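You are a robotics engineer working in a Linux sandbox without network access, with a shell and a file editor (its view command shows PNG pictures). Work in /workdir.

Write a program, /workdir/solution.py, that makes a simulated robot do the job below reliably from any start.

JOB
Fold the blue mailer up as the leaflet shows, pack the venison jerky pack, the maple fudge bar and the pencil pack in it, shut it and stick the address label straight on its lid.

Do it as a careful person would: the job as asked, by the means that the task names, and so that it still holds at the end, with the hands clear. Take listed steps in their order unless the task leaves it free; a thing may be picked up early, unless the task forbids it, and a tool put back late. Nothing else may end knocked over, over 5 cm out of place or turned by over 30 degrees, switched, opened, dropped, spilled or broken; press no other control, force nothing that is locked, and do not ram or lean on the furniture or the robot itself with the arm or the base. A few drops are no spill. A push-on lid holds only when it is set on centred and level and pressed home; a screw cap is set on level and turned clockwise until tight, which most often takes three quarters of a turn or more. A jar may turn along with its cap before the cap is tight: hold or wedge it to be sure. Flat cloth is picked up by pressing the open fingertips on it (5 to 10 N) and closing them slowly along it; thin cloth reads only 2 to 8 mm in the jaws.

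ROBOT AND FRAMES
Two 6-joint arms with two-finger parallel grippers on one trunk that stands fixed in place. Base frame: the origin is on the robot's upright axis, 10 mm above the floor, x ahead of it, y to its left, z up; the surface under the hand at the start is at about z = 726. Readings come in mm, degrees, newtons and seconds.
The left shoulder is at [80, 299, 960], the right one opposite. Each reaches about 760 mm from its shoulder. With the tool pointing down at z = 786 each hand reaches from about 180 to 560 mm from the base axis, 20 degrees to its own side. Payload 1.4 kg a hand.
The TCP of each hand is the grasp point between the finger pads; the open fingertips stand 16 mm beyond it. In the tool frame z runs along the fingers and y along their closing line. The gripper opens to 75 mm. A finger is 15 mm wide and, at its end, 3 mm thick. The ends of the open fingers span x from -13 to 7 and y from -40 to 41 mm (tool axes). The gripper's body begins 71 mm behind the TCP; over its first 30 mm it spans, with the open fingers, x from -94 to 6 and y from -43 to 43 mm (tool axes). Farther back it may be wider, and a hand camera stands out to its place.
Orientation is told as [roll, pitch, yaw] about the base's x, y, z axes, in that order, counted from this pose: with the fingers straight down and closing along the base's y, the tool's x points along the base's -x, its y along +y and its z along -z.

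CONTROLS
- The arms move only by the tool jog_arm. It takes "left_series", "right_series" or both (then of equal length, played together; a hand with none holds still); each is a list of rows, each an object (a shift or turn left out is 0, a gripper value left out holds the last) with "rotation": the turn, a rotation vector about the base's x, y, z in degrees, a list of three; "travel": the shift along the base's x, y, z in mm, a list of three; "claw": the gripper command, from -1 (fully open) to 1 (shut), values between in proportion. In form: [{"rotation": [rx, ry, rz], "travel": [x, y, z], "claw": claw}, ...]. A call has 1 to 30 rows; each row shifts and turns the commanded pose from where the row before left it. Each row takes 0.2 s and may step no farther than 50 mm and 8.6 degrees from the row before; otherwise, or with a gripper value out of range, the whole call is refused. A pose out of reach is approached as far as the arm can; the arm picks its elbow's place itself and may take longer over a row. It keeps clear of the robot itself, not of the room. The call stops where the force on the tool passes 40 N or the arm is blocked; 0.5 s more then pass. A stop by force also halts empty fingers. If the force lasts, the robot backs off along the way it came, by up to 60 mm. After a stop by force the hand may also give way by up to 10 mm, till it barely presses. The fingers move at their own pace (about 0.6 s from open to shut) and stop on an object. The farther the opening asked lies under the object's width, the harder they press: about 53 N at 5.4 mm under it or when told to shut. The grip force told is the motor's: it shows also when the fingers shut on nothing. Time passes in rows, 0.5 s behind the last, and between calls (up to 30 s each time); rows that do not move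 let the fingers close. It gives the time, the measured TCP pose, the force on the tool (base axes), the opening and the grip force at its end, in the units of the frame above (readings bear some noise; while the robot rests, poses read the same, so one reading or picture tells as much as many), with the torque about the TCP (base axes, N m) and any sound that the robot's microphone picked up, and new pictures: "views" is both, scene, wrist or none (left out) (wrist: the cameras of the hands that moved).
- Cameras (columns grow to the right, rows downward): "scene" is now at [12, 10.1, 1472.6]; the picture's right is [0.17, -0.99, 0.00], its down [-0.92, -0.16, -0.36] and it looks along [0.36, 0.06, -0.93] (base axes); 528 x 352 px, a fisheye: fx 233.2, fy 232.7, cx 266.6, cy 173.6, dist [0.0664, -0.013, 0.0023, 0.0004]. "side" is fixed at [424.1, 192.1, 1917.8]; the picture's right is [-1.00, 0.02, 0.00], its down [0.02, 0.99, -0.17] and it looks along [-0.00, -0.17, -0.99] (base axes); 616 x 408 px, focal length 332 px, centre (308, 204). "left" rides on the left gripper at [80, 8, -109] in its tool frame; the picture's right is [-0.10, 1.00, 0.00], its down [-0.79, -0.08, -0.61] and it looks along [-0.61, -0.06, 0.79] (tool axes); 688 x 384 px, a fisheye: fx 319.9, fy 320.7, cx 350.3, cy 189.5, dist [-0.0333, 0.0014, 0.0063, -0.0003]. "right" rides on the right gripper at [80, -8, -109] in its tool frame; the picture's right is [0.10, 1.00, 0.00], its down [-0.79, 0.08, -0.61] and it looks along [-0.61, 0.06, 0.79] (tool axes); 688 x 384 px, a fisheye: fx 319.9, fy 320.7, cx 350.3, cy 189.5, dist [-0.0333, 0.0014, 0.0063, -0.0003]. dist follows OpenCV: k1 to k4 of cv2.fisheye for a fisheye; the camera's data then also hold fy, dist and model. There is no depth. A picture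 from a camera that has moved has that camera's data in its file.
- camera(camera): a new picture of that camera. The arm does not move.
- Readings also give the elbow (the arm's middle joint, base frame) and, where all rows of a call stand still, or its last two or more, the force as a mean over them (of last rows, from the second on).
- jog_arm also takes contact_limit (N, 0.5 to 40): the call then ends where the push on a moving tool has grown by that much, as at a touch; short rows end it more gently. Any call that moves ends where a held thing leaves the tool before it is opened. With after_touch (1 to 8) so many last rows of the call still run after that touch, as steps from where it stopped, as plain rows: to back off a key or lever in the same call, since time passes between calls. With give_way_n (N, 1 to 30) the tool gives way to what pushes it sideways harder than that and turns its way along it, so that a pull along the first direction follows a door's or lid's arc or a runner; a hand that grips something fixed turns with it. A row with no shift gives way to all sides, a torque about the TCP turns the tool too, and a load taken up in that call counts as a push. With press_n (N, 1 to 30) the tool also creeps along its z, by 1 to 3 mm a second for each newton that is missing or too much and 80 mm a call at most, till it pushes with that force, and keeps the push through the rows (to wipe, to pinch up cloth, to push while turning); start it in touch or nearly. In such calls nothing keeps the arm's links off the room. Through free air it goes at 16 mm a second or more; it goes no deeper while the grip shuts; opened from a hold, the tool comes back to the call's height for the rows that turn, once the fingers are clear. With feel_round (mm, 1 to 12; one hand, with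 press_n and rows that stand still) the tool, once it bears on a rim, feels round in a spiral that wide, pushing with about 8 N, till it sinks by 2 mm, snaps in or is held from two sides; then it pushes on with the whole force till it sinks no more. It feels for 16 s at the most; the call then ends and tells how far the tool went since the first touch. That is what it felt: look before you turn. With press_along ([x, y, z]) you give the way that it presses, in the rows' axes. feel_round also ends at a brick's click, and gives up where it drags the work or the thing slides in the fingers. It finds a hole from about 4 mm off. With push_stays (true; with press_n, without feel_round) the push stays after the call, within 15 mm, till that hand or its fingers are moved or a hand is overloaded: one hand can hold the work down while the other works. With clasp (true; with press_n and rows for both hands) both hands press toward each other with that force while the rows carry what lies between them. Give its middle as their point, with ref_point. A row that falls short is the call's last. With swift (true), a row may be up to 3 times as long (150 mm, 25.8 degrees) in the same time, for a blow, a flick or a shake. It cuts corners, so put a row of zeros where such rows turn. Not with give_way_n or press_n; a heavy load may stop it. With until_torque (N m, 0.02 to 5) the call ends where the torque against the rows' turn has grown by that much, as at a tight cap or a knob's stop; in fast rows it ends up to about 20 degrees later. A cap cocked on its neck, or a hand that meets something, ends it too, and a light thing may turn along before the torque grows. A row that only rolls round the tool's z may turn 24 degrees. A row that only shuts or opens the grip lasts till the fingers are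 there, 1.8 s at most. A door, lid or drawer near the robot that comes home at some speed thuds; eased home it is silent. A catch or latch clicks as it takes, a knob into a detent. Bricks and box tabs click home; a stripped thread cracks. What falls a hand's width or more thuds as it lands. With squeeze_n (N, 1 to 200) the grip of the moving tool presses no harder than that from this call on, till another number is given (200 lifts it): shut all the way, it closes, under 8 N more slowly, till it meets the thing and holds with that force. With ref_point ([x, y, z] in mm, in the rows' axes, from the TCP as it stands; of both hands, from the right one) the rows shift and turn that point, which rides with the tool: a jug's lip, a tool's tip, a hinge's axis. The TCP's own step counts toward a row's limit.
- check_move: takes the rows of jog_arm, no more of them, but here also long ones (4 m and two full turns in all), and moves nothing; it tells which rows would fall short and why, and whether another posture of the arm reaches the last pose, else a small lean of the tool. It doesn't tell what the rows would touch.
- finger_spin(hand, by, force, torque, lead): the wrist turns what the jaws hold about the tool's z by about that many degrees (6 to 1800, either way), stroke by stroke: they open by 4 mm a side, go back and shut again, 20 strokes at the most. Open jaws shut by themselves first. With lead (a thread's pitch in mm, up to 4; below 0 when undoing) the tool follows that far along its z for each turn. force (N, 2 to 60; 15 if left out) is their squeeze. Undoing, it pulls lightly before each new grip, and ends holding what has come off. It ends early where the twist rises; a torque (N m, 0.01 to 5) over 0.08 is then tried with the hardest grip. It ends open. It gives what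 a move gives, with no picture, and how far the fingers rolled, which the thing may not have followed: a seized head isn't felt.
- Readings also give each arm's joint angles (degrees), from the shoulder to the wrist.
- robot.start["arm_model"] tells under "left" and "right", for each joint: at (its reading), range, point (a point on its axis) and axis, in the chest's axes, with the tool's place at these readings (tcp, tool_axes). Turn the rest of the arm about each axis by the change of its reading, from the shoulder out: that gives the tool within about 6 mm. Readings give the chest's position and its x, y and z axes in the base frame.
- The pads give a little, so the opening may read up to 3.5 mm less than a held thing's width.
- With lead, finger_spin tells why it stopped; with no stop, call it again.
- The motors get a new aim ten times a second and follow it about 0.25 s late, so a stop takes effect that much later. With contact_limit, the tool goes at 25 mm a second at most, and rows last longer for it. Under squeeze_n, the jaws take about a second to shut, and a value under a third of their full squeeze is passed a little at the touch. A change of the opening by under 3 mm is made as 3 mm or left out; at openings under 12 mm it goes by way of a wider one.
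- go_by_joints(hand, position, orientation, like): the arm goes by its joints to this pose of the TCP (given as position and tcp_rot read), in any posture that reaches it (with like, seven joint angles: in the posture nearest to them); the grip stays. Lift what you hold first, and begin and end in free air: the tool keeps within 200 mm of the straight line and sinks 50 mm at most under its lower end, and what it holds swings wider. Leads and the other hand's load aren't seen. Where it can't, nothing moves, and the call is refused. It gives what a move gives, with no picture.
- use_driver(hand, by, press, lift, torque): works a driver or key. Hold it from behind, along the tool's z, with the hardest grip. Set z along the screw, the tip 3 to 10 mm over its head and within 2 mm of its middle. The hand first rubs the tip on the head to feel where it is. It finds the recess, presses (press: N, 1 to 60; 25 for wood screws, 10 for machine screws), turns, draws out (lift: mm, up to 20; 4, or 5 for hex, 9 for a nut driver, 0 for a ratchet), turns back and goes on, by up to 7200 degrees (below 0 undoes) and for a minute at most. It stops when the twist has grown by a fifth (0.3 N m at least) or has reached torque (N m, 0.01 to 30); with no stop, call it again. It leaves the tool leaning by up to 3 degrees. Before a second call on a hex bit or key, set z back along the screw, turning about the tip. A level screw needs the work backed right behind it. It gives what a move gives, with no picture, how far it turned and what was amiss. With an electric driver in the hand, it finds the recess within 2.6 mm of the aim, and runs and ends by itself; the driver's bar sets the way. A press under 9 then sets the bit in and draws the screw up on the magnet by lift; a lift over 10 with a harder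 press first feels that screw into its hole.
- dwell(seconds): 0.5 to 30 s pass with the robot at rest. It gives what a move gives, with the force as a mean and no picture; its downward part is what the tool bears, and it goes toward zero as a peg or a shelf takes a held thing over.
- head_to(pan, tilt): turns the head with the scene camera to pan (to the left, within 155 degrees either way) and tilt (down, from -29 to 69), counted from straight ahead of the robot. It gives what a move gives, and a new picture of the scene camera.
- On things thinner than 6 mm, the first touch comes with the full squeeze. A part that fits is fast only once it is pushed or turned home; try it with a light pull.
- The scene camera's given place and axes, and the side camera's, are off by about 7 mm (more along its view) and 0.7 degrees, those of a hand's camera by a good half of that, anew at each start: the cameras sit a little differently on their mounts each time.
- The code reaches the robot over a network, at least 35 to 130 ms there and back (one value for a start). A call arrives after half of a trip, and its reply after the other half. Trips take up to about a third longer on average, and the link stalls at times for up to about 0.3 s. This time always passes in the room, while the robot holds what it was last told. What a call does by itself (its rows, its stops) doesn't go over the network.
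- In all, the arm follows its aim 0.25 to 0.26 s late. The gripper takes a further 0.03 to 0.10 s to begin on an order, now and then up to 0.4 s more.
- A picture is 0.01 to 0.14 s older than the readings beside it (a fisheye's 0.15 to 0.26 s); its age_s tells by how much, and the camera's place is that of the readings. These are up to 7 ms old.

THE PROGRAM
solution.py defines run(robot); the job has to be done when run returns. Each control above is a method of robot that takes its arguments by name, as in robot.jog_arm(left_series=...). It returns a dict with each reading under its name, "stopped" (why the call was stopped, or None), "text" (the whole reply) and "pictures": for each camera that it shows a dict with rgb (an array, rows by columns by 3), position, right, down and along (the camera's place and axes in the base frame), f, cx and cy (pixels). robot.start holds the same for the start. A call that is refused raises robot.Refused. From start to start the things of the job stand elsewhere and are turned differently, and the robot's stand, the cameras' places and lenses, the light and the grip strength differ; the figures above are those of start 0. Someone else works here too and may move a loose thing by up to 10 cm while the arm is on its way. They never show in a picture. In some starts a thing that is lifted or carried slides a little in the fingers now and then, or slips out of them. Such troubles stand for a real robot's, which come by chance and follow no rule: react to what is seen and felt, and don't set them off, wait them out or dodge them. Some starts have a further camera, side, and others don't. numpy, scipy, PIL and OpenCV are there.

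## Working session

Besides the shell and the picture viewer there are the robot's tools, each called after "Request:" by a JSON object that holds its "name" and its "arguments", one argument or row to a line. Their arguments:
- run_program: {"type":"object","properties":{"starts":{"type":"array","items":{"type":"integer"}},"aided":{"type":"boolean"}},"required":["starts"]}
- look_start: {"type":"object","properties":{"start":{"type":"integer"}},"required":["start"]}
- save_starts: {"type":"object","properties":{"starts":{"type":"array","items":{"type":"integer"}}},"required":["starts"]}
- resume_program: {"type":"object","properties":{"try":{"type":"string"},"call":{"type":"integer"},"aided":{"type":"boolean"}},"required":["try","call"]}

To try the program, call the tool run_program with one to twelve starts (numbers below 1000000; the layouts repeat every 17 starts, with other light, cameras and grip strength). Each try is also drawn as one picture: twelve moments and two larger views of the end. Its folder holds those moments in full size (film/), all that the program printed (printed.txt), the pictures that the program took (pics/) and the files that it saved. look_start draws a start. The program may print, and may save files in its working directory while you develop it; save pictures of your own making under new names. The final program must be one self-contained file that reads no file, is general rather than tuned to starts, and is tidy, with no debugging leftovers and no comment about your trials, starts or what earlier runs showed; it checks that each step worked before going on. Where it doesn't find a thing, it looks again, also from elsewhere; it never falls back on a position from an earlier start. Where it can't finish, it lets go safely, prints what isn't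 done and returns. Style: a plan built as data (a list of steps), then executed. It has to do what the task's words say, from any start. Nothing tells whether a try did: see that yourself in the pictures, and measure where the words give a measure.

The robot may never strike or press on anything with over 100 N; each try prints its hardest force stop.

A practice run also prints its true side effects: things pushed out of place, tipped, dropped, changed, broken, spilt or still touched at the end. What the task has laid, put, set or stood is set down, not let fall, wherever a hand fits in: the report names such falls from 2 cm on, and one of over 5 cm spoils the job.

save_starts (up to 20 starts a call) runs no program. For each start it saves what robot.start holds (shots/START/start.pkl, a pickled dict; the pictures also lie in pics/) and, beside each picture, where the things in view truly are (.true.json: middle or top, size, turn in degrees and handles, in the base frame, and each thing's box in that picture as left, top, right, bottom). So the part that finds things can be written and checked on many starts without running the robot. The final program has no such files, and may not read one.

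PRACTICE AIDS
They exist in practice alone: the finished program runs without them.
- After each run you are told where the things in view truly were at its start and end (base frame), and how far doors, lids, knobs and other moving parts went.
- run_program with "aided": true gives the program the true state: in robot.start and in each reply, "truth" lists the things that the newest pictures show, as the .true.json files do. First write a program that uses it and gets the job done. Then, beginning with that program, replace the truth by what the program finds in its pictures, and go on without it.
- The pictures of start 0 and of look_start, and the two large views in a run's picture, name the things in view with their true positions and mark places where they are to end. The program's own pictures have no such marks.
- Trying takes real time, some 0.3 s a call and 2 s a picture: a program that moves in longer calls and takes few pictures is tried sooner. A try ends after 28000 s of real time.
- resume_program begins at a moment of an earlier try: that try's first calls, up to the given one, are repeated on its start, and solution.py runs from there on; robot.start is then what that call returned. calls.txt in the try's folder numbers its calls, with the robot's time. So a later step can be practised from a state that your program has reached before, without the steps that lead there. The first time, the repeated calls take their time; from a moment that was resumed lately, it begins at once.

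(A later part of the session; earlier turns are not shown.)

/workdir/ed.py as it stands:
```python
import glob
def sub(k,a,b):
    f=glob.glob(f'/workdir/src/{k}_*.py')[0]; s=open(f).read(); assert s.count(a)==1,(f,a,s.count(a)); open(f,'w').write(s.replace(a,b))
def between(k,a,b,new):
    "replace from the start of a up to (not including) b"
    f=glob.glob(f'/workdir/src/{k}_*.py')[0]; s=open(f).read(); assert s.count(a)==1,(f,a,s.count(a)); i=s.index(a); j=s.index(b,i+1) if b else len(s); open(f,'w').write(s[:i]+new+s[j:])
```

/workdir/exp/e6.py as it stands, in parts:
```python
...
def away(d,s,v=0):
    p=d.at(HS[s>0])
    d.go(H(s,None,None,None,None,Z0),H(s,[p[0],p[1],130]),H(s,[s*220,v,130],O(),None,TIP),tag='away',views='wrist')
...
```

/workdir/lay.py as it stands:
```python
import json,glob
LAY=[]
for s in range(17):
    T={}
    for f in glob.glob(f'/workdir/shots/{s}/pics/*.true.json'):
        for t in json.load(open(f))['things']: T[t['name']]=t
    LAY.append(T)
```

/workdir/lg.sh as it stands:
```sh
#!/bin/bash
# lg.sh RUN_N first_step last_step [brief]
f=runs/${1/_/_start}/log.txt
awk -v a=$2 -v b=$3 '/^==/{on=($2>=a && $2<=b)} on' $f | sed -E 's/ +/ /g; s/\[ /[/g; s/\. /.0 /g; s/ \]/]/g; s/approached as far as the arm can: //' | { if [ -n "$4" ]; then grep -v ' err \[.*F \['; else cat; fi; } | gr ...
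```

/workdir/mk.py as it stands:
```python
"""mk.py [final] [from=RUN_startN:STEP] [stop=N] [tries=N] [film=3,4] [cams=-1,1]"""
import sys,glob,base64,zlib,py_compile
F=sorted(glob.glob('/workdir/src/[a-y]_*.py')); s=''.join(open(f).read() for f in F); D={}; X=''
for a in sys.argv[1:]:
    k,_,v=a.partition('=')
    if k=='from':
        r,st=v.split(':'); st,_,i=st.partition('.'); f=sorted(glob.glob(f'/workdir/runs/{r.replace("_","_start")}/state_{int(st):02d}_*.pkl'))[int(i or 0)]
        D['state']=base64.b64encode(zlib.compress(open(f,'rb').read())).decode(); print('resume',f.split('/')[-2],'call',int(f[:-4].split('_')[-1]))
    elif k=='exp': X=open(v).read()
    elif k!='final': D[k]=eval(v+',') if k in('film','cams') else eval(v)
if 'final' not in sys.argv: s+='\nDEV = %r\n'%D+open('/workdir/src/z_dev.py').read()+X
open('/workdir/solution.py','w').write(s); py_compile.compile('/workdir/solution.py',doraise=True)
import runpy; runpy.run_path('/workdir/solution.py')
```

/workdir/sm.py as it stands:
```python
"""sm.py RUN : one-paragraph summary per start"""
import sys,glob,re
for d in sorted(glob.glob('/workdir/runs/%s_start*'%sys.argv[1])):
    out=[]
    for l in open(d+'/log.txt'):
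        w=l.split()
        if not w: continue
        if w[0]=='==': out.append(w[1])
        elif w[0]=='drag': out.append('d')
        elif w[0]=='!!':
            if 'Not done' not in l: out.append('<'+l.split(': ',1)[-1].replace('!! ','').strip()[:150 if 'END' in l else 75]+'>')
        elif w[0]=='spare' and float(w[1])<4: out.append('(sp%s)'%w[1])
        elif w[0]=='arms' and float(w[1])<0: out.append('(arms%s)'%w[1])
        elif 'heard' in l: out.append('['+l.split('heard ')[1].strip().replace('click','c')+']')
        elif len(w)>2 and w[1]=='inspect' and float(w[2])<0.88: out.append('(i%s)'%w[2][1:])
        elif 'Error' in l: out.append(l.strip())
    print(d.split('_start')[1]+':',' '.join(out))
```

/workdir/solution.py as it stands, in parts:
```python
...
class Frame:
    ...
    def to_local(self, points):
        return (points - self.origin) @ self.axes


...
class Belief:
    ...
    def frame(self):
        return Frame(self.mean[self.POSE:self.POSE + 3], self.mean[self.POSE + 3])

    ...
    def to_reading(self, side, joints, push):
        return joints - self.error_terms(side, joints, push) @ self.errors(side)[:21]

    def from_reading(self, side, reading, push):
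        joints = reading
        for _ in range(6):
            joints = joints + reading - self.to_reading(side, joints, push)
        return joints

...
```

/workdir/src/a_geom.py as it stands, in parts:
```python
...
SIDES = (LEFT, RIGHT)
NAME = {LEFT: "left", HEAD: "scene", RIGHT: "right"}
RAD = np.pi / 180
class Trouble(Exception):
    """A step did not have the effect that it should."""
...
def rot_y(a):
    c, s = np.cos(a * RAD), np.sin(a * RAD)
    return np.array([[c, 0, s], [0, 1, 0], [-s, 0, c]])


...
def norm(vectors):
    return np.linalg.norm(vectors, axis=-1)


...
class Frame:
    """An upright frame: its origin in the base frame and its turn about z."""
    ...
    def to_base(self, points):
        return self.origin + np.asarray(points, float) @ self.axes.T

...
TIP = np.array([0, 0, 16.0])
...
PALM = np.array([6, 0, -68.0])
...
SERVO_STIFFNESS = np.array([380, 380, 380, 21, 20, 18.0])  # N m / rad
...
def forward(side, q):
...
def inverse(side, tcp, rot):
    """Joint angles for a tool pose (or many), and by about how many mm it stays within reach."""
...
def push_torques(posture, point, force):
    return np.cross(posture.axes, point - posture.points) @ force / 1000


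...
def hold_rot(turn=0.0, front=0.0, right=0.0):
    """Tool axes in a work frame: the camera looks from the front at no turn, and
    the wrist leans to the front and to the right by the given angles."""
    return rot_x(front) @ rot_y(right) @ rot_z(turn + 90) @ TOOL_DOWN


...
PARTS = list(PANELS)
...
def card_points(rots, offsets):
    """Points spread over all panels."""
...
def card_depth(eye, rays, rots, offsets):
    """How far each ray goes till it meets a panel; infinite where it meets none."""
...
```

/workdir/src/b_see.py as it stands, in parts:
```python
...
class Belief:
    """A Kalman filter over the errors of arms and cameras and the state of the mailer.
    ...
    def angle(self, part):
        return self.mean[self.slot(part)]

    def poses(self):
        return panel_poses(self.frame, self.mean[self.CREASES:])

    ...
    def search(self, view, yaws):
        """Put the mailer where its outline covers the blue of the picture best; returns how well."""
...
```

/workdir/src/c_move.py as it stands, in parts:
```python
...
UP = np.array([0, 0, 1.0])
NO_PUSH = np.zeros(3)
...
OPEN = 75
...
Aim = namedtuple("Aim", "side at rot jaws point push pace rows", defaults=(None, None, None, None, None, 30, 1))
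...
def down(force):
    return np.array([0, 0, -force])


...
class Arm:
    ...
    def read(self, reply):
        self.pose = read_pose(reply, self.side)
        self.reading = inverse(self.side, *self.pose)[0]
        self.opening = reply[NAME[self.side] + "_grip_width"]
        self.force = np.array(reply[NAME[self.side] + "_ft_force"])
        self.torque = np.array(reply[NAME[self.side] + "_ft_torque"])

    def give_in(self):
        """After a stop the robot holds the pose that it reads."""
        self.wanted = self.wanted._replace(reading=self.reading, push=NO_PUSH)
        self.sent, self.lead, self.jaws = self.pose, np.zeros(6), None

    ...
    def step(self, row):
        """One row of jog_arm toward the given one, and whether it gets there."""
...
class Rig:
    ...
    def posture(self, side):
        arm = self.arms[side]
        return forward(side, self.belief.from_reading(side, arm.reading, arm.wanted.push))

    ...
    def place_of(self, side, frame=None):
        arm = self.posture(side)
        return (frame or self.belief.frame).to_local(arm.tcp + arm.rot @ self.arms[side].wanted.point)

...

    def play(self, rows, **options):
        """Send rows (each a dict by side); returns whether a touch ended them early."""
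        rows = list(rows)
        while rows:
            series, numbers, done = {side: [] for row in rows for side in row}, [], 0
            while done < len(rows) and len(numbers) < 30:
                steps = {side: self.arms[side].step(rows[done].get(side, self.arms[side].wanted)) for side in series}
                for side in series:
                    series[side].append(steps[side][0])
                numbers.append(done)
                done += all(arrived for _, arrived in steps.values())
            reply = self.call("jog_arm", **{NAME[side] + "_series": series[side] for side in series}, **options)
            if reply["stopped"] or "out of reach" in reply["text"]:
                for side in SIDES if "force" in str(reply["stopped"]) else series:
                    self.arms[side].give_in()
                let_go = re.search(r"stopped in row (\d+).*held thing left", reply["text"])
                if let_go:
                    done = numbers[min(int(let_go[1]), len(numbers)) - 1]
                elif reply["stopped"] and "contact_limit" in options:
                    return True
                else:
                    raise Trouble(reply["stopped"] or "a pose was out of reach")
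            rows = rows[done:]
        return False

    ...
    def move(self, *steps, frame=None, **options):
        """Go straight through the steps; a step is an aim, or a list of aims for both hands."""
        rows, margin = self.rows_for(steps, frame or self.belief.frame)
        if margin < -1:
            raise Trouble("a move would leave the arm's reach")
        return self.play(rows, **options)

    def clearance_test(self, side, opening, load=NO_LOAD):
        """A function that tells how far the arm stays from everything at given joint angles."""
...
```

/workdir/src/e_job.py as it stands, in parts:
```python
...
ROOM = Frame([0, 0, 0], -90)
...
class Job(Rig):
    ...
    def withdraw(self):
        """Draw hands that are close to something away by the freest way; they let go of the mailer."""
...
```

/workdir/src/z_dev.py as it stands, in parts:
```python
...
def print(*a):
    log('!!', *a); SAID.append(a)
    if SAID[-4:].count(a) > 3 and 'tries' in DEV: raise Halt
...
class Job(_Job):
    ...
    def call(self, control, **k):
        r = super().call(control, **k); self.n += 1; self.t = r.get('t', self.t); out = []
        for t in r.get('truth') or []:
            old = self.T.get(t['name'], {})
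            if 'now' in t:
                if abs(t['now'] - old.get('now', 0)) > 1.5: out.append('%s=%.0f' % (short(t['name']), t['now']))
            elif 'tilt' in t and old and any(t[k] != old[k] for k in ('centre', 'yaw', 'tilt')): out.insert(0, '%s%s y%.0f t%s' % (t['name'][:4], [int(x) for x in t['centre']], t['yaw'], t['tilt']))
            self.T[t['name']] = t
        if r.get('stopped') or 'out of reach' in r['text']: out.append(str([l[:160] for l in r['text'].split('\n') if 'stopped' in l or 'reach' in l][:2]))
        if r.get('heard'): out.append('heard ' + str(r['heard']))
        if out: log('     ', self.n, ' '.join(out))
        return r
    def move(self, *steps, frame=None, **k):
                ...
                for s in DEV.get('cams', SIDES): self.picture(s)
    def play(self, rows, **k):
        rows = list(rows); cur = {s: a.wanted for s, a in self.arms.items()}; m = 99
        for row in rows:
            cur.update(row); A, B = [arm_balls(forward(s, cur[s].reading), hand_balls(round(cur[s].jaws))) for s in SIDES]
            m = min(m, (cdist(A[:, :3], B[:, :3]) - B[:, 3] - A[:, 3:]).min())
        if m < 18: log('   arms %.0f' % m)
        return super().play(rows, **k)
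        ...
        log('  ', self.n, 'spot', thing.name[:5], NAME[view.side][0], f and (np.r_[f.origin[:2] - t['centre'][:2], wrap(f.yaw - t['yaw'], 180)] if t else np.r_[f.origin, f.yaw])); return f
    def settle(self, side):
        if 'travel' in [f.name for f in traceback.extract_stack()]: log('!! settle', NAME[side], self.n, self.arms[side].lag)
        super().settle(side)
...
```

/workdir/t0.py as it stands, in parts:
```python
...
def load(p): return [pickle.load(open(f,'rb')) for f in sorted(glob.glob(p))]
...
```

```bash
cd /workdir; grep -A14 " 229 \[" runs/073_start3/log.txt | cut -c1-230; python3 - <<'E'
exec(open('t0.py').read())
F=Frame([402,0,734],-92)
for lean in (0,-4,30):
  r=F.axes@rot_y(-lean)@hold_rot(0,30); q,m=inverse(-1,F.to_base([-98,-4,9])-r@TIP,r); a=forward(-1,q)
  print(q,m,push_torques(a,a.tcp+a.rot@PALM,down(22))/SERVO_STIFFNESS/RAD,push_torques(a,a.tcp+a.rot@TIP,down(22))/SERVO_STIFFNESS/RAD)
E
```

```text
      229 ["left hand out of reach, approached as far as the arm can: row 1 (row 1: the arm can't take that pose from this posture; short by 0.0 mm and 8.0 degrees)"]
   229 t448 l [-89.  -47.4  81.9] err [0. 0. 0.] F [ 0.4 -0.5 -0.2] g 15.8
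!! fold the back wall and the left wall: a pose was out of reach
   230 t449 l [-89.  -47.6  81.9] err [ 0.1 -0.2  0. ] F [2.1 2.6 0.5] g 27.7
      231 blue[392, 56, 745] y-95 t5 rbe=76 row=5
   231 t452 l [-167.8  342.9  826.1] err [ 13.2  -8.9 -12.4] F [20.   4.5 -0.4] g 29.0
      232 blue[394, 153, 814] y-108 t21 rbe=54 rlw=-5 ['stopped in row 8 (left hand): the force on the tool passed its limit at 40 N (the readings are from after the stop); the commanded pose is now the measured one']
   232 inspect 1.00 [396.1   0.4 734.1 -92.1] err [   2.1 -152.6  -78.9   15.9] llw 1/-3 lwt 90/83 liw 90/98 rbe 81/54 rlw 1/-5 row -1/4 fit 0.92
!! fold the back wall and the left wall: stopped in row 8 (left hand): the force on the tool passed its limit at 40 N (the readings are from after the stop); the commanded pose is now the measured one
      233 blue[428, 177, 869] y-133 t34 liw=103 rbe=37 lwt=77 row=1 rlw=-8 ['stopped in row 10 (left hand): the arm was blocked; the commanded pose is now the measured one']
   233 inspect 1.00 [396.1   0.4 734.1 -92.1] err [ -31.9 -176.6 -133.9   40.9] llw 1/-3 lwt 90/77 liw 90/103 rbe 81/37 rlw 1/-8 fit 0.92
!! fold the back wall and the left wall: stopped in row 10 (left hand): the arm was blocked; the commanded pose is now the measured one
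      234 blue[420, 181, 875] y-148 t37 rbe=23 ['stopped in row 9 (left hand): the arm was blocked; the commanded pose is now the measured one']
   234 inspect 1.00 [396.1   0.4 734.1 -92.1] err [ -23.9 -180.6 -139.9   55.9] llw 1/-3 lwt 90/76 liw 90/104 rbe 81/23 rlw 1/-8 fit 0.92
!! fold the back wall and the left wall: stopped in row 9 (left hand): the arm was blocked; the commanded pose is now the measured one
[ 34.75  31.72 122.71  -0.33 105.69  29.12] 104.58704677458198 [ 0.    1.11  0.65  2.24 -0.18  0.  ] [ 0.    1.25  0.79  4.62 -1.63  0.  ]
[ 36.44  32.99 120.06   3.31 109.43  29.26] 109.8847963211478 [ 0.    1.12  0.65  1.81 -0.56  0.24] [ 0.    1.24  0.77  3.98 -2.33  0.21]
[ 20.7   31.63 137.18 -28.04  75.53  32.1 ] 75.64768537949783 [ 0.    1.04  0.59  4.2   2.45 -1.75] [ 0.    1.23  0.77  7.56  3.33 -1.54]
```

```bash
cd /workdir; grep -E "^(22[89]|23[0-3])" runs/073_start3/calls.txt | cut -c1-200; sed -n '/def withdraw/,/# ---- steps/p' src/e_job.py | head -8; grep -n "out of reach" runs/0[0-6]*/printed.txt runs/0[0-6]*/log.txt 2>/dev/null | cut -c1-420 | tail -4
```

```text
228 445.8 s jog_arm
229 448.0 s jog_arm
230 449.4 s jog_arm
231 452.0 s jog_arm
232 454.1 s jog_arm
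233 456.5 s jog_arm
    def withdraw(self):
        """Draw hands that are close to something away by the freest way; they let go of the mailer."""
        for side in 2 * SIDES:
            arm, posture = self.arms[side], self.posture(side)
            clearance = self.clearance_test(side, arm.opening)
            if clearance(inverse(side, *posture[:2])[0]) > 12:
                continue

runs/061_start0/log.txt:20:      84 ['right hand out of reach, approached as far as the arm can: row 7 (row 7: the arm would meet the other arm; short by 22.0 mm and 3.0 degrees)']
runs/061_start0/log.txt:21:!! lift the front wall's edge: a pose was out of reach
runs/061_start5/log.txt:50:      114 blue[353, 8, 742] y-81 t0 ['left hand out of reach, approached as far as the arm can: row 1 (row 1: the arm would meet the other arm; short by 12.0 mm and 2.0 degrees)']
runs/061_start5/log.txt:52:!! fold the right front ear in: a pose was out of reach
```

```bash
cd /workdir; grep -rh "out of reach" runs/0[0-5]*/*.txt 2>/dev/null | cut -c1-520 | sort | uniq | tail -3; python3 - <<'E'
exec(open('t0.py').read())
d=pickle.load(open(sorted(glob.glob('runs/073_start3/p2[12]*_l.pkl'))[-1],'rb'))
B=Belief(d['mounts']); B.mean=d['mean']; n=len(d['balls'])//2; b=d['balls'][n:]
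print((cKDTree(card_points(*B.poses())).query(b[:,:3])[0]-b[:,3]).min())
E
grep -n "SIDES" src/z_dev.py | cut -c1-100
```

```text
right hand out of reach, approached as far as the arm can: row 1 (row 1: the arm can't take that pose from this posture; short by 31.0 mm and 1.0 degrees)
right hand out of reach, approached as far as the arm can: row 11 (row 11: joint 4 at its end (1 is at the shoulder); short by 36.0 mm and 2.0 degrees)
right hand out of reach, approached as far as the arm can: row 8 (row 8: joint 4 at its end (1 is at the shoulder); short by 22.0 mm and 4.0 degrees)
-6.60199892778462
40:                for s in DEV.get('cams', SIDES): self.picture(s)
44:            cur.update(row); A, B = [arm_balls(forward(s, cur[s].reading), hand_balls(round(cur[s
95:    for s in SIDES: vars(job.arms[s]).update(A[s]); job.arms[s].wanted = Row(*A[s]['wanted'])
101:        job = Job.__new__(Job); job.robot = robot; job.belief = Belief(None); job.arms = {s: Arm
```

```bash
cd /workdir; grep -n -A3 "^   231 " runs/073_start3/log.txt | cut -c1-100;  grep -c . runs/073_start3/log.txt; sed -n '/ 234 inspect/,/ 238 /p' runs/073_start3/log.txt | cut -c1-90 | head; python3 - <<'E'
exec(open('t0.py').read())
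S,Bv,A,P=pickle.load(open('runs/073_start3/state_09_202.pkl','rb'))
d=pickle.load(open(sorted(glob.glob('runs/073_start3/p2[12]*_l.pkl'))[-1],'rb'))
B=Belief(d['mounts']); B.mean=d['mean']
print([(p,round(B.angle(p))) for p in PARTS[1:]])
E
```

```text
47:   231 t452 l [-167.8  342.9  826.1] err [ 13.2  -8.9 -12.4] F [20.   4.5 -0.4] g 29.0
48-      232 blue[394, 153, 814] y-108 t21 rbe=54 rlw=-5 ['stopped in row 8 (left hand): the force o
49-   232 inspect 1.00 [396.1   0.4 734.1 -92.1] err [   2.1 -152.6  -78.9   15.9] llw 1/-3 lwt 90/8
50-!! fold the back wall and the left wall: stopped in row 8 (left hand): the force on the tool pass
105
   234 inspect 1.00 [396.1   0.4 734.1 -92.1] err [ -23.9 -180.6 -139.9   55.9] llw 1/-3 l
!! fold the back wall and the left wall: stopped in row 9 (left hand): the arm was blocked
      235 blue[399, 186, 875] y-152 t38 liw=107 rbe=18 lwt=73 rlw=-16 ['stopped in row 8 (
   235 inspect 1.00 [396.1   0.4 734.1 -92.1] err [  -2.9 -185.6 -139.9   59.9] llw 1/-3 l
!! fold the back wall and the left wall: stopped in row 8 (left hand): the arm was blocked
      236 blue[399, 185, 879] y-154 t39 liw=112 lwt=68 rlw=-19 ['stopped in row 8 (left ha
   236 inspect 1.00 [396.1   0.4 734.1 -92.1] err [  -2.9 -184.6 -143.9   61.9] llw 1/-3 l
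!! fold the back wall and the left wall: stopped in row 8 (left hand): the arm was blocked
      237 blue[401, 184, 880] y-156 t39 liw=118 lwt=62 rlw=-22 ['stopped in row 8 (left ha
   237 inspect 1.00 [396.1   0.4 734.1 -92.1] err [  -4.9 -183.6 -144.9   63.9] llw 1/-3 l
[('front', 90), ('back', 86), ('lid', 1), ('tuck', 1), (('front ear', -1), 83), (('back ear', -1), 90), (('wing', -1), 1), (('outer', -1), 9), (('ridge', -1), 1), (('inner', -1), 1), (('front ear', 1), 84), (('back ear', 1), 81), (('wing', 1), 1), (('outer', 1), 0), (('ridge', 1), 1), (('inner', 1), 1)]
```

```bash
cd /workdir; python3 - <<'E'
exec(open('t0.py').read())
fs=sorted(glob.glob('runs/073_start3/p2*.pkl')); print(fs[:8])
for f in fs[:4]:
    d=pickle.load(open(f,'rb')); B=Belief(d['mounts']); B.mean=d['mean']; n=len(d['balls'])//2; b=d['balls'][n:]
    print(f[-10:],B.frame.to_local(b[0,:3]),(cKDTree(card_points(*B.poses())).query(b[:,:3])[0]-b[:,3]).min())
E
sed -n '/def withdraw/,/# ---- steps/p' solution.py | tail -18
```

```text
['runs/073_start3/p204_l.pkl', 'runs/073_start3/p210_r.pkl', 'runs/073_start3/p219_l.pkl', 'runs/073_start3/p220_s.pkl', 'runs/073_start3/p247_l.pkl', 'runs/073_start3/p248_s.pkl', 'runs/073_start3/p249_r.pkl', 'runs/073_start3/p253_l.pkl']
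p204_l.pkl [394.26 -41.7  295.79] 187.9394495118297
p210_r.pkl [ 93.72 -55.88 236.37] 17.856299678632386
p219_l.pkl [  92.56 -112.87  102.39] -6.60199892778462
p220_s.pkl [  92.56 -112.87  102.39] -6.60199892778462
            if clearance(inverse(side, *posture[:2])[0]) > 12:
                continue

            def freedom(shift):
                way = [inverse(side, posture.tcp + share * shift, posture.rot) for share in (0.3, 0.6, 1)]
                return sum(min(clearance(joints), 15) + 5 * min(margin, 0) for joints, margin in way)

            ways = [-posture.rot[:, 2], (0, 0, 1), (0, -side, 0), (0, -2 * side, -0.5), (-1, 0, 0), (-1, -side, 0)]
            shift = max((45 * np.add(way, UP) for way in ways), key=freedom)
            with suppress(Trouble):
                if self.taken and self.taken[1].side == side:
                    shift = 60 * UP
                else:
                    jaws = min(OPEN, arm.opening + 12 * (arm.opening > 1))
                    self.move(Aim(side, jaws=jaws, push=NO_PUSH, rows=3), squeeze_n=200)
                self.move(Aim(side, self.place_of(side, ROOM) + shift @ ROOM.axes, pace=10), frame=ROOM)

    # ---- steps
```

```bash
cd /workdir; python3 mk.py stop=10 tries=1; cat > fake2.py <<'E'
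def until(s,*a): raise G['Trouble']('test')
J.until=until
ct=J.clearance_test
def ct2(s,side,*a):
    f=ct(s,side,*a)
    import traceback
    if traceback.extract_stack()[-2].name=='withdraw': print(side,f(G['inverse'](side,*s.posture(side)[:2])[0]))
    return f
J.clearance_test=ct2
E
python3 fake.py 3; rm fake2.py; grep -A8 'test' /tmp/dry/3/log.txt | cut -c1-80
```

```text
-1 -2.4535406334474255
1 -7.351899648632572
-1 30.014751337654165
1 29.676300930364345
3 calls 126 pics 55 sim 357 cpu 4  3:(394,14,-88)
!! fold the back wall and the left wall: test
   172 t341 l [-84.8  -4.   14.5] err [-0.8  0.  -0.5] F [ 0.1 -0.5  0.7] g 44.0
   173 t344 l [-188.5  387.9  773.5] err [0.4 0.  0.5] F [ 0.1 -0.5  0.7] g 44.0
   174 t345 r [94.5 30.2 38.1] err [-0.5  1.4  1.9] F [ 0.4 -0.8  0.1] g 0.0
   175 t348 r [169.1 427.2 797.3] err [-0.3  0.   0.6] F [ 0.4 -0.8  0.1] g 0.0
   181 t357 l [-269.4  -30.8  190.2] err [ 0.6 -0.8  0.2] F [ 0.1 -0.5  0.7] g 0
   181 t357 r [269.6 -31.9 190.2] err [-0.4 -1.9  0.2] F [ 0.4 -0.8  0.1] g 0.0
   181 inspect 1.00 [394.3  14.2 736.  -88.3] err [ 19.3 -11.8   0.   13.7] fw 9
== 10 click the left wall's two tabs home  call 181 t357
```

```bash
cd /workdir; ls runs/073_start3 | grep -v pkl; sed -n 36,47p runs/073_start3/log.txt | cut -c1-120;  grep -n " r \[" runs/073_start3/log.txt | tail -7 | cut -c1-120
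```

```text
calls.txt
film
film.png
log.txt
pics
printed.txt
solution.py
      226 blue[402, 1, 737] y-92 t0 liw=94 lwt=66
   226 t440 l [-82.1   1.1  18.2] err [1.9 5.1 3.2] F [-1.9 -2.   3.4] g 31.5
      227 blue[402, 0, 737] y-92 t0 liw=111 lwt=70
   227 t443 l [-92.3  -1.6  16.1] err [3.7 2.4 2.1] F [-6.6 -2.8  5.7] g 8.8
      228 liw=100 lwt=80 heard click, click
   228 t446 l [-89.  -47.5  80.4] err [4.2 3.7 1.8] F [ 2.1 -1.8 26.8] g 9.9
      229 ["left hand out of reach, approached as far as the arm can: row 1 (row 1: the arm can't take that pose from th
   229 t448 l [-89.  -47.4  81.9] err [0. 0. 0.] F [ 0.4 -0.5 -0.2] g 15.8
!! fold the back wall and the left wall: a pose was out of reach
   230 t449 l [-89.  -47.6  81.9] err [ 0.1 -0.2  0. ] F [2.1 2.6 0.5] g 27.7
      231 blue[392, 56, 745] y-95 t5 rbe=76 row=5
   231 t452 l [-167.8  342.9  826.1] err [ 13.2  -8.9 -12.4] F [20.   4.5 -0.4] g 29.0
35:   225 t436 r [91.3 34.7 40. ] err [-3.7  5.9  3.8] F [-1.3  3.2 12. ] g 2.1
74:   241 t473 r [-101.8 -208.5  162.9] err [-4.3  0.9  2.6] F [ 1.9 -1.   1. ] g 14.3
77:   243 t476 r [-82.  196.2 976.3] err [-1.1  0.3 -0.1] F [-0.2  0.2 -1.4] g 13.9
84:   250 t483 r [271.1 -30.5 191.2] err [ 1.1 -0.5  1.2] F [-0.6  3.4  0.3] g 0.0
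90:   256 t497 r [270.3 -30.7 190.2] err [ 0.3 -0.7  0.2] F [-0.8 -2.7 -2.1] g 0.0
96:   262 t511 r [270.1 -30.5 190.1] err [ 0.1 -0.5  0.1] F [-0.6 -3.1 -1.1] g 0.0
102:   268 t525 r [271.1 -31.4 190.9] err [ 1.1 -1.4  0.9] F [-0.6 -4.  -1.8] g 0.0
```

```bash
cd /workdir; diff <(sed -n '/def withdraw/,/# ---- steps/p' runs/073_start3/solution.py) <(sed -n '/def withdraw/,/# ---- steps/p' solution.py); mkdir -p /tmp/w; cd /tmp/w; PYTHONPATH=/workdir:$PYTHONPATH python3 - <<'E'
exec(open('/workdir/t0.py').read())
S,Bv,A,P=pickle.load(open('/workdir/runs/073_start3/state_09_202.pkl','rb'))
d=pickle.load(open('/workdir/runs/073_start3/p247_l.pkl','rb'))
B=Belief(d['mounts']); B.mean=d['mean']
print([(p,round(B.angle(p))) for p in PARTS[1:]], B.frame.origin)
d=pickle.load(open('/workdir/runs/073_start3/p220_s.pkl','rb')); n=len(d['balls'])//2; b=d['balls'][n:]
print((cKDTree(card_points(*B.poses())).query(b[:,:3],distance_upper_bound=120)[0]-b[:,3]).min())
F=B.frame; r=F.axes@hold_rot(0,41); q,m=inverse(1,F.to_base([91.3,34.7,40])-r@TIP,r); print(q,m)
rd=B.to_reading(1,q,down(12)); print(rd,B.from_reading(1,rd,down(12)))
E
```

```text
[('front', 89), ('back', 86), ('lid', 1), ('tuck', 0), (('front ear', -1), 90), (('back ear', -1), 90), (('wing', -1), 1), (('outer', -1), 90), (('ridge', -1), 90), (('inner', -1), 90), (('front ear', 1), 84), (('back ear', 1), 81), (('wing', 1), 1), (('outer', 1), -1), (('ridge', 1), 1), (('inner', 1), 1)] [396.07   0.36 734.06]
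-3.028766300147696
[ 36.89  28.25 124.63  -6.95 114.36  31.39] 100.73509789141784
[ 36.09  29.78 122.42  -3.99 112.92  27.57] [ 36.89  28.25 124.63  -6.95 114.36  31.39]
```

```bash
cd /workdir; cat > /tmp/e.py <<'E'
from ed import *
between('c','    def play','    def settle','''    def play(self, rows, **options):
        """Send rows, each a dict by side.  Where a call merely ends early or falls short, it is taken up again."""
        rows, hitches = list(rows), 0
        while rows:
            series, numbers, done = {side: [] for row in rows for side in row}, [], 0
            while done < len(rows) and len(numbers) < 30:
                steps = {side: self.arms[side].step(rows[done].get(side, self.arms[side].wanted)) for side in series}
                for side in series:
                    series[side].append(steps[side][0])
                numbers.append(done)
                done += all(arrived for _, arrived in steps.values())
            reply = self.call("jog_arm", **{NAME[side] + "_series": series[side] for side in series}, **options)
            if reply["stopped"] or "out of reach" in reply["text"]:
                hitches += 1
                for side in SIDES if "force" in str(reply["stopped"]) else series:
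                    self.arms[side].give_in()
                let_go = re.search(r"stopped in row (\\d+).*held thing left", reply["text"])
                if hitches > 3 or reply["stopped"] and not let_go:
                    raise Trouble(reply["stopped"] or "a pose was out of reach")
                done = numbers[:int(let_go[1]) if let_go else None][-1]
            rows = rows[done:]

''')
sub('c','        return self.play(rows, **options)','        self.play(rows, **options)')
between('e','    def withdraw','    # ---- steps','''    def withdraw(self):
        """Let go of the mailer, and draw hands that are close to something away."""
        empty = [side for side in SIDES if not self.taken or self.taken[1].side != side]
        with suppress(Trouble):
            self.move([Aim(side, jaws=min(OPEN, opening + 14) if (opening := self.arms[side].opening) > 1 else 0,
                           point=TIP, push=NO_PUSH, rows=3) for side in empty], squeeze_n=200)
        for side in 3 * SIDES:
            arm, posture = self.arms[side], self.posture(side)
            clearance = self.clearance_test(side, arm.opening)
            tips = [posture.tcp + posture.rot @ [0, y * arm.opening / 2, 12] for y in SIDES]

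            def freedom(shift):
                way = [inverse(side, posture.tcp + share * shift, posture.rot) for share in (0.3, 0.6, 1)]
                crossed = sum(card_depth(tip, shift[None], *self.belief.poses())[0] < 1.2 for tip in tips)
                spare = sum(min(clearance(joints), 15) + 5 * min(margin, 0) for joints, margin in way)
                return spare - 60 * crossed - norm(shift[:2]) / 3

            if clearance(inverse(side, *posture[:2])[0]) < 12:
                ways = [UP, -posture.rot[:, 2], (0, -side, 0), (0, -2 * side, -0.8), (-1, 0, 0), (-1, 0, -0.8), (-1, -side, 0)]
                shift = max((35 * np.add(way, UP) for way in (ways if side in empty else ways[:1])), key=freedom)
                with suppress(Trouble):
                    self.move(Aim(side, self.place_of(side, ROOM) + shift @ ROOM.axes, pace=10), frame=ROOM)

''')
sub('z',"""out.append(str([l[:160] for l in r['text'].split('\\n') if 'stopped' in l or 'reach' in l][:2]))""","""out.append(str([l[:160] for l in r['text'].split('\\n') if 'stopped' in l or 'reach' in l][:2])); open('text%03d.txt' % self.n, 'w').write(r['text'] + repr(k))""")
E
PYTHONPATH=. python3 /tmp/e.py; sed -i "s/        elif 'Error' in l/        elif 'out of reach' in l: out.append('(reach)')\n        elif 'Error' in l/" sm.py; python3 mk.py from=072_3:9 tries=3
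```

```text
resume 072_start3 call 202
```

Request:
{"name": "resume_program", "arguments": {
  "try": "072_start3",
  "call": 202,
  "aided": true
}}

```text
start 3: the program ran to its end; ended at 863 s after 234 calls; force stops 0; side effects: none; picture: runs/074_start3/film.png
truly, at the start (base frame, mm): blue mailer middle [375.0, 26.0, 737.0], turned -102.0 degrees; venison jerky pack middle [339.0, 407.0, 747.0], turned -55.0 degrees; blue mailer inside top [379.0, 25.0, 738.0], turned -102.0 degrees; maple fudge bar middle [406.0, 450.0, 747.0], turned -57.0 degrees; pencil pack middle [473.0, 494.0, 747.0], turned -59.0 degrees; address label middle [373.0, -387.0, 810.0], turned -59.0 degrees; blue mailer front wall middle [282.0, 47.0, 737.0], turned to 0.0 degrees (shut 90.0, open 0.0); blue mailer right front ear middle [257.0, -72.0, 737.0], turned to -0.0 degrees (shut 90.0, open 0.0); blue mailer right outer wall middle [346.0, -106.0, 737.0], turned to -0.0 degrees (shut 90.0, open 0.0); blue mailer left front ear middle [309.0, 165.0, 737.0], turned to -0.0 degrees (shut 90.0, open 0.0); blue mailer right wall top middle [337.0, -144.0, 737.0], turned to 0.0 degrees (shut 90.0, open 0.0); blue mailer left outer wall middle [404.0, 158.0, 737.0], turned to -0.0 degrees (shut 90.0, open 0.0); blue mailer back wall middle [468.0, 6.0, 737.0], turned to -0.0 degrees (shut 90.0, open 0.0); blue mailer right inner wall middle [329.0, -183.0, 737.0], turned to 0.0 degrees (shut 90.0, open 0.0); blue mailer right back ear middle [441.0, -113.0, 737.0], turned to 0.0 degrees (shut 90.0, open 0.0); blue mailer left inner wall middle [421.0, 235.0, 737.0], turned to 0.0 degrees (shut 90.0, open 0.0)
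truly, at the end (base frame, mm): blue mailer middle [463.0, -29.0, 737.0], turned -89.0 degrees; venison jerky pack middle [471.0, -28.0, 746.0], turned 91.0 degrees; blue mailer inside top [467.0, -29.0, 738.0], turned -89.0 degrees; maple fudge bar middle [469.0, -29.0, 762.0], turned 91.0 degrees; pencil pack middle [468.0, -27.0, 778.0], turned 91.0 degrees; address label middle [459.0, -55.0, 809.0], turned -89.0 degrees; label feeder middle [407.0, -365.0, 773.0], turned -59.0 degrees; blue mailer left wall top middle [461.0, 66.0, 810.0], turned to 94.4 degrees (shut 90.0, open 0.0); blue mailer right wall top middle [464.0, -124.0, 810.0], turned to 91.6 degrees (shut 90.0, open 0.0); blue mailer left outer wall middle [461.0, 69.0, 774.0], turned to 89.7 degrees (shut 90.0, open 0.0); blue mailer right front ear middle [431.0, -125.0, 772.0], turned to 89.5 degrees (shut 90.0, open 0.0); blue mailer left lid wing middle [463.0, 58.0, 780.0], turned to 89.2 degrees (shut 90.0, open 0.0); blue mailer left inner wall middle [461.0, 62.0, 773.0], turned to 85.0 degrees (shut 90.0, open 0.0); blue mailer right outer wall middle [464.0, -128.0, 774.0], turned to 89.6 degrees (shut 90.0, open 0.0); blue mailer right lid wing middle [466.0, -116.0, 780.0], turned to 89.2 degrees (shut 90.0, open 0.0); blue mailer right inner wall middle [464.0, -120.0, 774.0], turned to 87.9 degrees (shut 90.0, open 0.0)
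truly, parts that move: blue mailer front wall turns from 90 (shut) to 0 (open) degrees: 0 at the start, 0 to 89.8 on the way, 89.3 at the end; blue mailer right front ear turns from 90 (shut) to 0 (open) degrees: -0 at the start, -0 to 90 on the way, 89.5 at the end; blue mailer right outer wall turns from 90 (shut) to 0 (open) degrees: -0 at the start, -0 to 90.3 on the way, 89.6 at the end; blue mailer left front ear turns from 90 (shut) to 0 (open) degrees: -0 at the start, -0 to 90 on the way, 89.5 at the end; blue mailer right wall top turns from 90 (shut) to 0 (open) degrees: 0 at the start, 0 to 99.1 on the way, 91.6 at the end; blue mailer left outer wall turns from 90 (shut) to 0 (open) degrees: -0 at the start, -0 to 90.3 on the way, 89.7 at the end; blue mailer back wall turns from 90 (shut) to 0 (open) degrees: -0 at the start, -0 to 92.3 on the way, 91 at the end; blue mailer right inner wall turns from 90 (shut) to 0 (open) degrees: 0 at the start, 0 to 107.6 on the way, 87.9 at the end
```

```bash
cd /workdir; python3 sm.py 074; ./lg.sh 074_3 9 12 | grep -B2 -A6 heard | cut -c1-120; cat runs/074_start3/text*.txt | head -30 | cut -c1-400
```

```text
3: 9 [c, c] 11 [c, c] 13 14 15 16 d (reach) (reach) (reach) (reach) <a pose was out of reach> 16 (reach) 17 18 20 <END t863 clicks 2 ven[0, 8, 9] y0 t0 map[0, 5, 25] y0 t0 pen[-1, 5, 41] y0 t0 add[25, -4, 72] y0 t2 liw=85 lwt=94>
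 227 liw=111 lwt=69
 227 t442 l [-93.0 -0.8 17.2] err [3.0 3.2 3.2] F [-7.2 -0.6 6.6] g 8.8
 228 liw=100 lwt=80 heard click, click
 228 t446 l [-89.4 -47.8 80.6] err [3.7 3.4 2.1] F [0.3 -0.1 26.7] g 9.9
 229 liw=90 lwt=89
 229 t448 l [-91.3 -48.5 80.9] err [1.8 2.7 2.3] F [-1.4 -1.3 0.5] g 15.8
 230 t450 l [-94.1 -4.4 111.4] err [0.9 -0.4 1.4] F [1.7 1.6 -2.4] g 29.8
 231 rbe=86
 231 t452 r [93.0 10.6 101.6] err [-2.0 1.3 0.4] F [-0.0 1.2 -2.7] g 14.1
--
 251 blue[400, 5, 737] y-91 t0 riw=108 rwt=73
 251 t500 r [90.0 0.4 19.4] err [-6.0 4.4 5.4] F [4.9 -4.6 8.7] g 8.8
 252 riw=89 rwt=92 heard click, click
 252 t504 r [88.3 -45.7 79.7] err [-4.8 5.4 1.1] F [-1.4 1.2 20.3] g 9.4
 253 t506 r [90.0 -46.8 79.6] err [-3.1 4.4 1.0] F [0.2 -0.6 -1.0] g 15.5
 254 t508 r [95.5 -2.4 111.9] err [0.5 1.6 1.9] F [-0.6 -0.5 -3.3] g 29.6
 255 t510 l [-93.7 -3.6 110.2] err [1.3 0.4 0.2] F [1.2 2.2 -1.4] g 29.6
 261 inspect 0.94 [398.9 3.5 734.1 -91.1] err [-1.1 -1.5 -1.9 -0.1] fit 0.96
t: 667.6
left_position: [535.1, 130.4, 950.1]
left_tcp_rot: [6.5, -29.4, -95.3]
left_ft_force: [-6.0, 1.2, -2.6]
left_ft_torque: [0.06, -0.01, -0.02]
left_grip_width: 34.0
left_finger_force: 0.1
left_joint angles: [15.2, 46.9, 0.0, 46.0, 74.3, 62.6, -75.2]
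left_elbow: [265.0, 244.0, 1140.0]
right_position: [514.8, -215.2, 945.8]
right_tcp_rot: [2.3, -29.1, 90.6]
right_ft_force: [-6.0, 0.1, -1.4]
right_ft_torque: [0.01, 0.03, -0.02]
right_grip_width: 34.0
right_finger_force: 0.1
right_joint angles: [5.2, 48.2, 0.0, 44.0, 87.8, 60.8, -86.0]
right_elbow: [276.0, -279.9, 1136.0]
right hand out of reach, approached as far as the arm can: row 6 (row 6: joint 4 at its end (1 is at the shoulder); short by 12.0 mm and 1.0 degrees)
right joints allow a turn about the tool's z of: [0.0, -30.0]
chest position: [0.1, -0.1, 960.1]
chest axes: [[1.0, 0.0, 0.0], [0.0, 1.0, 0.0], [0.0, 0.0, 1.0]]
head pan, tilt: [0.0, 65.9]{'right_series': [{'travel': [25.403604484059713, 14.540938311629873, 4.418776401628861], 'rotation': [1.5141634481571387, -0.9789087622818557, 2.3658070690366064], 'claw': 0.09333333333333338}, {'travel': [23.47082582090735, 15.035431359863765, 2.8185332341673757], 'rotation': [1.5109207981121604, -0.9481092185645499, 2.2190494174436335]}, {'travel': [21.313175401090916
left_position: [535.1, 130.4, 950.1]
left_tcp_rot: [6.5, -29.4, -95.3]
left_ft_force: [-6.3, 1.9, -2.0]
left_ft_torque: [0.03, 0.0, 0.0]
left_grip_width: 34.0
left_finger_force: 0.0
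left_joint angles: [15.2, 46.9, 0.0, 46.0, 74.3, 62.6, -75.2]
left_elbow: [265.0, 244.0, 1140.0]
```

```bash
cd /workdir && ls && wc -l src/*.py && cat mk.py
```

```text
__pycache__
all.sh
cal.pkl
clut.py
dry.py
ed.py
exp
fake.py
fit0.py
fit1.py
fit2.py
fit3.py
fitc.py
fitc0.py
fitk.py
hand.py
kin.py
lay.py
lg.sh
mk.py
mk.sh
mont.py
pics
reach.py
res.sh
runs
shots
show.py
sl.py
sm.py
solution.py
src
start0
t0.py
t1.py
t2.py
t3.py
t4.py
t5.py
t6.py
t7.py
t8.py
t9.py
t9b.py
tp.py
tp2.py
tq.py
v
vis0.py
zoom.py
   301 src/a_geom.py
   341 src/b_see.py
   256 src/c_move.py
   142 src/d_things.py
   391 src/e_job.py
   458 src/f_plan.py
   107 src/z_dev.py
  1996 total
"""mk.py [final] [from=RUN_startN:STEP] [stop=N] [tries=N] [film=3,4] [cams=-1,1]"""
import sys,glob,base64,zlib,py_compile
F=sorted(glob.glob('/workdir/src/[a-y]_*.py')); s=''.join(open(f).read() for f in F); D={}; X=''
for a in sys.argv[1:]:
    k,_,v=a.partition('=')
    if k=='from':
        r,st=v.split(':'); st,_,i=st.partition('.'); f=sorted(glob.glob(f'/workdir/runs/{r.replace("_","_start")}/state_{int(st):02d}_*.pkl'))[int(i or 0)]
        D['state']=base64.b64encode(zlib.compress(open(f,'rb').read())).decode(); print('resume',f.split('/')[-2],'call',int(f[:-4].split('_')[-1]))
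    elif k=='exp': X=open(v).read()
    elif k!='final': D[k]=eval(v+',') if k in('film','cams') else eval(v)
if 'final' not in sys.argv: s+='\nDEV = %r\n'%D+open('/workdir/src/z_dev.py').read()+X
open('/workdir/solution.py','w').write(s); py_compile.compile('/workdir/solution.py',doraise=True)
import runpy; runpy.run_path('/workdir/solution.py')
```

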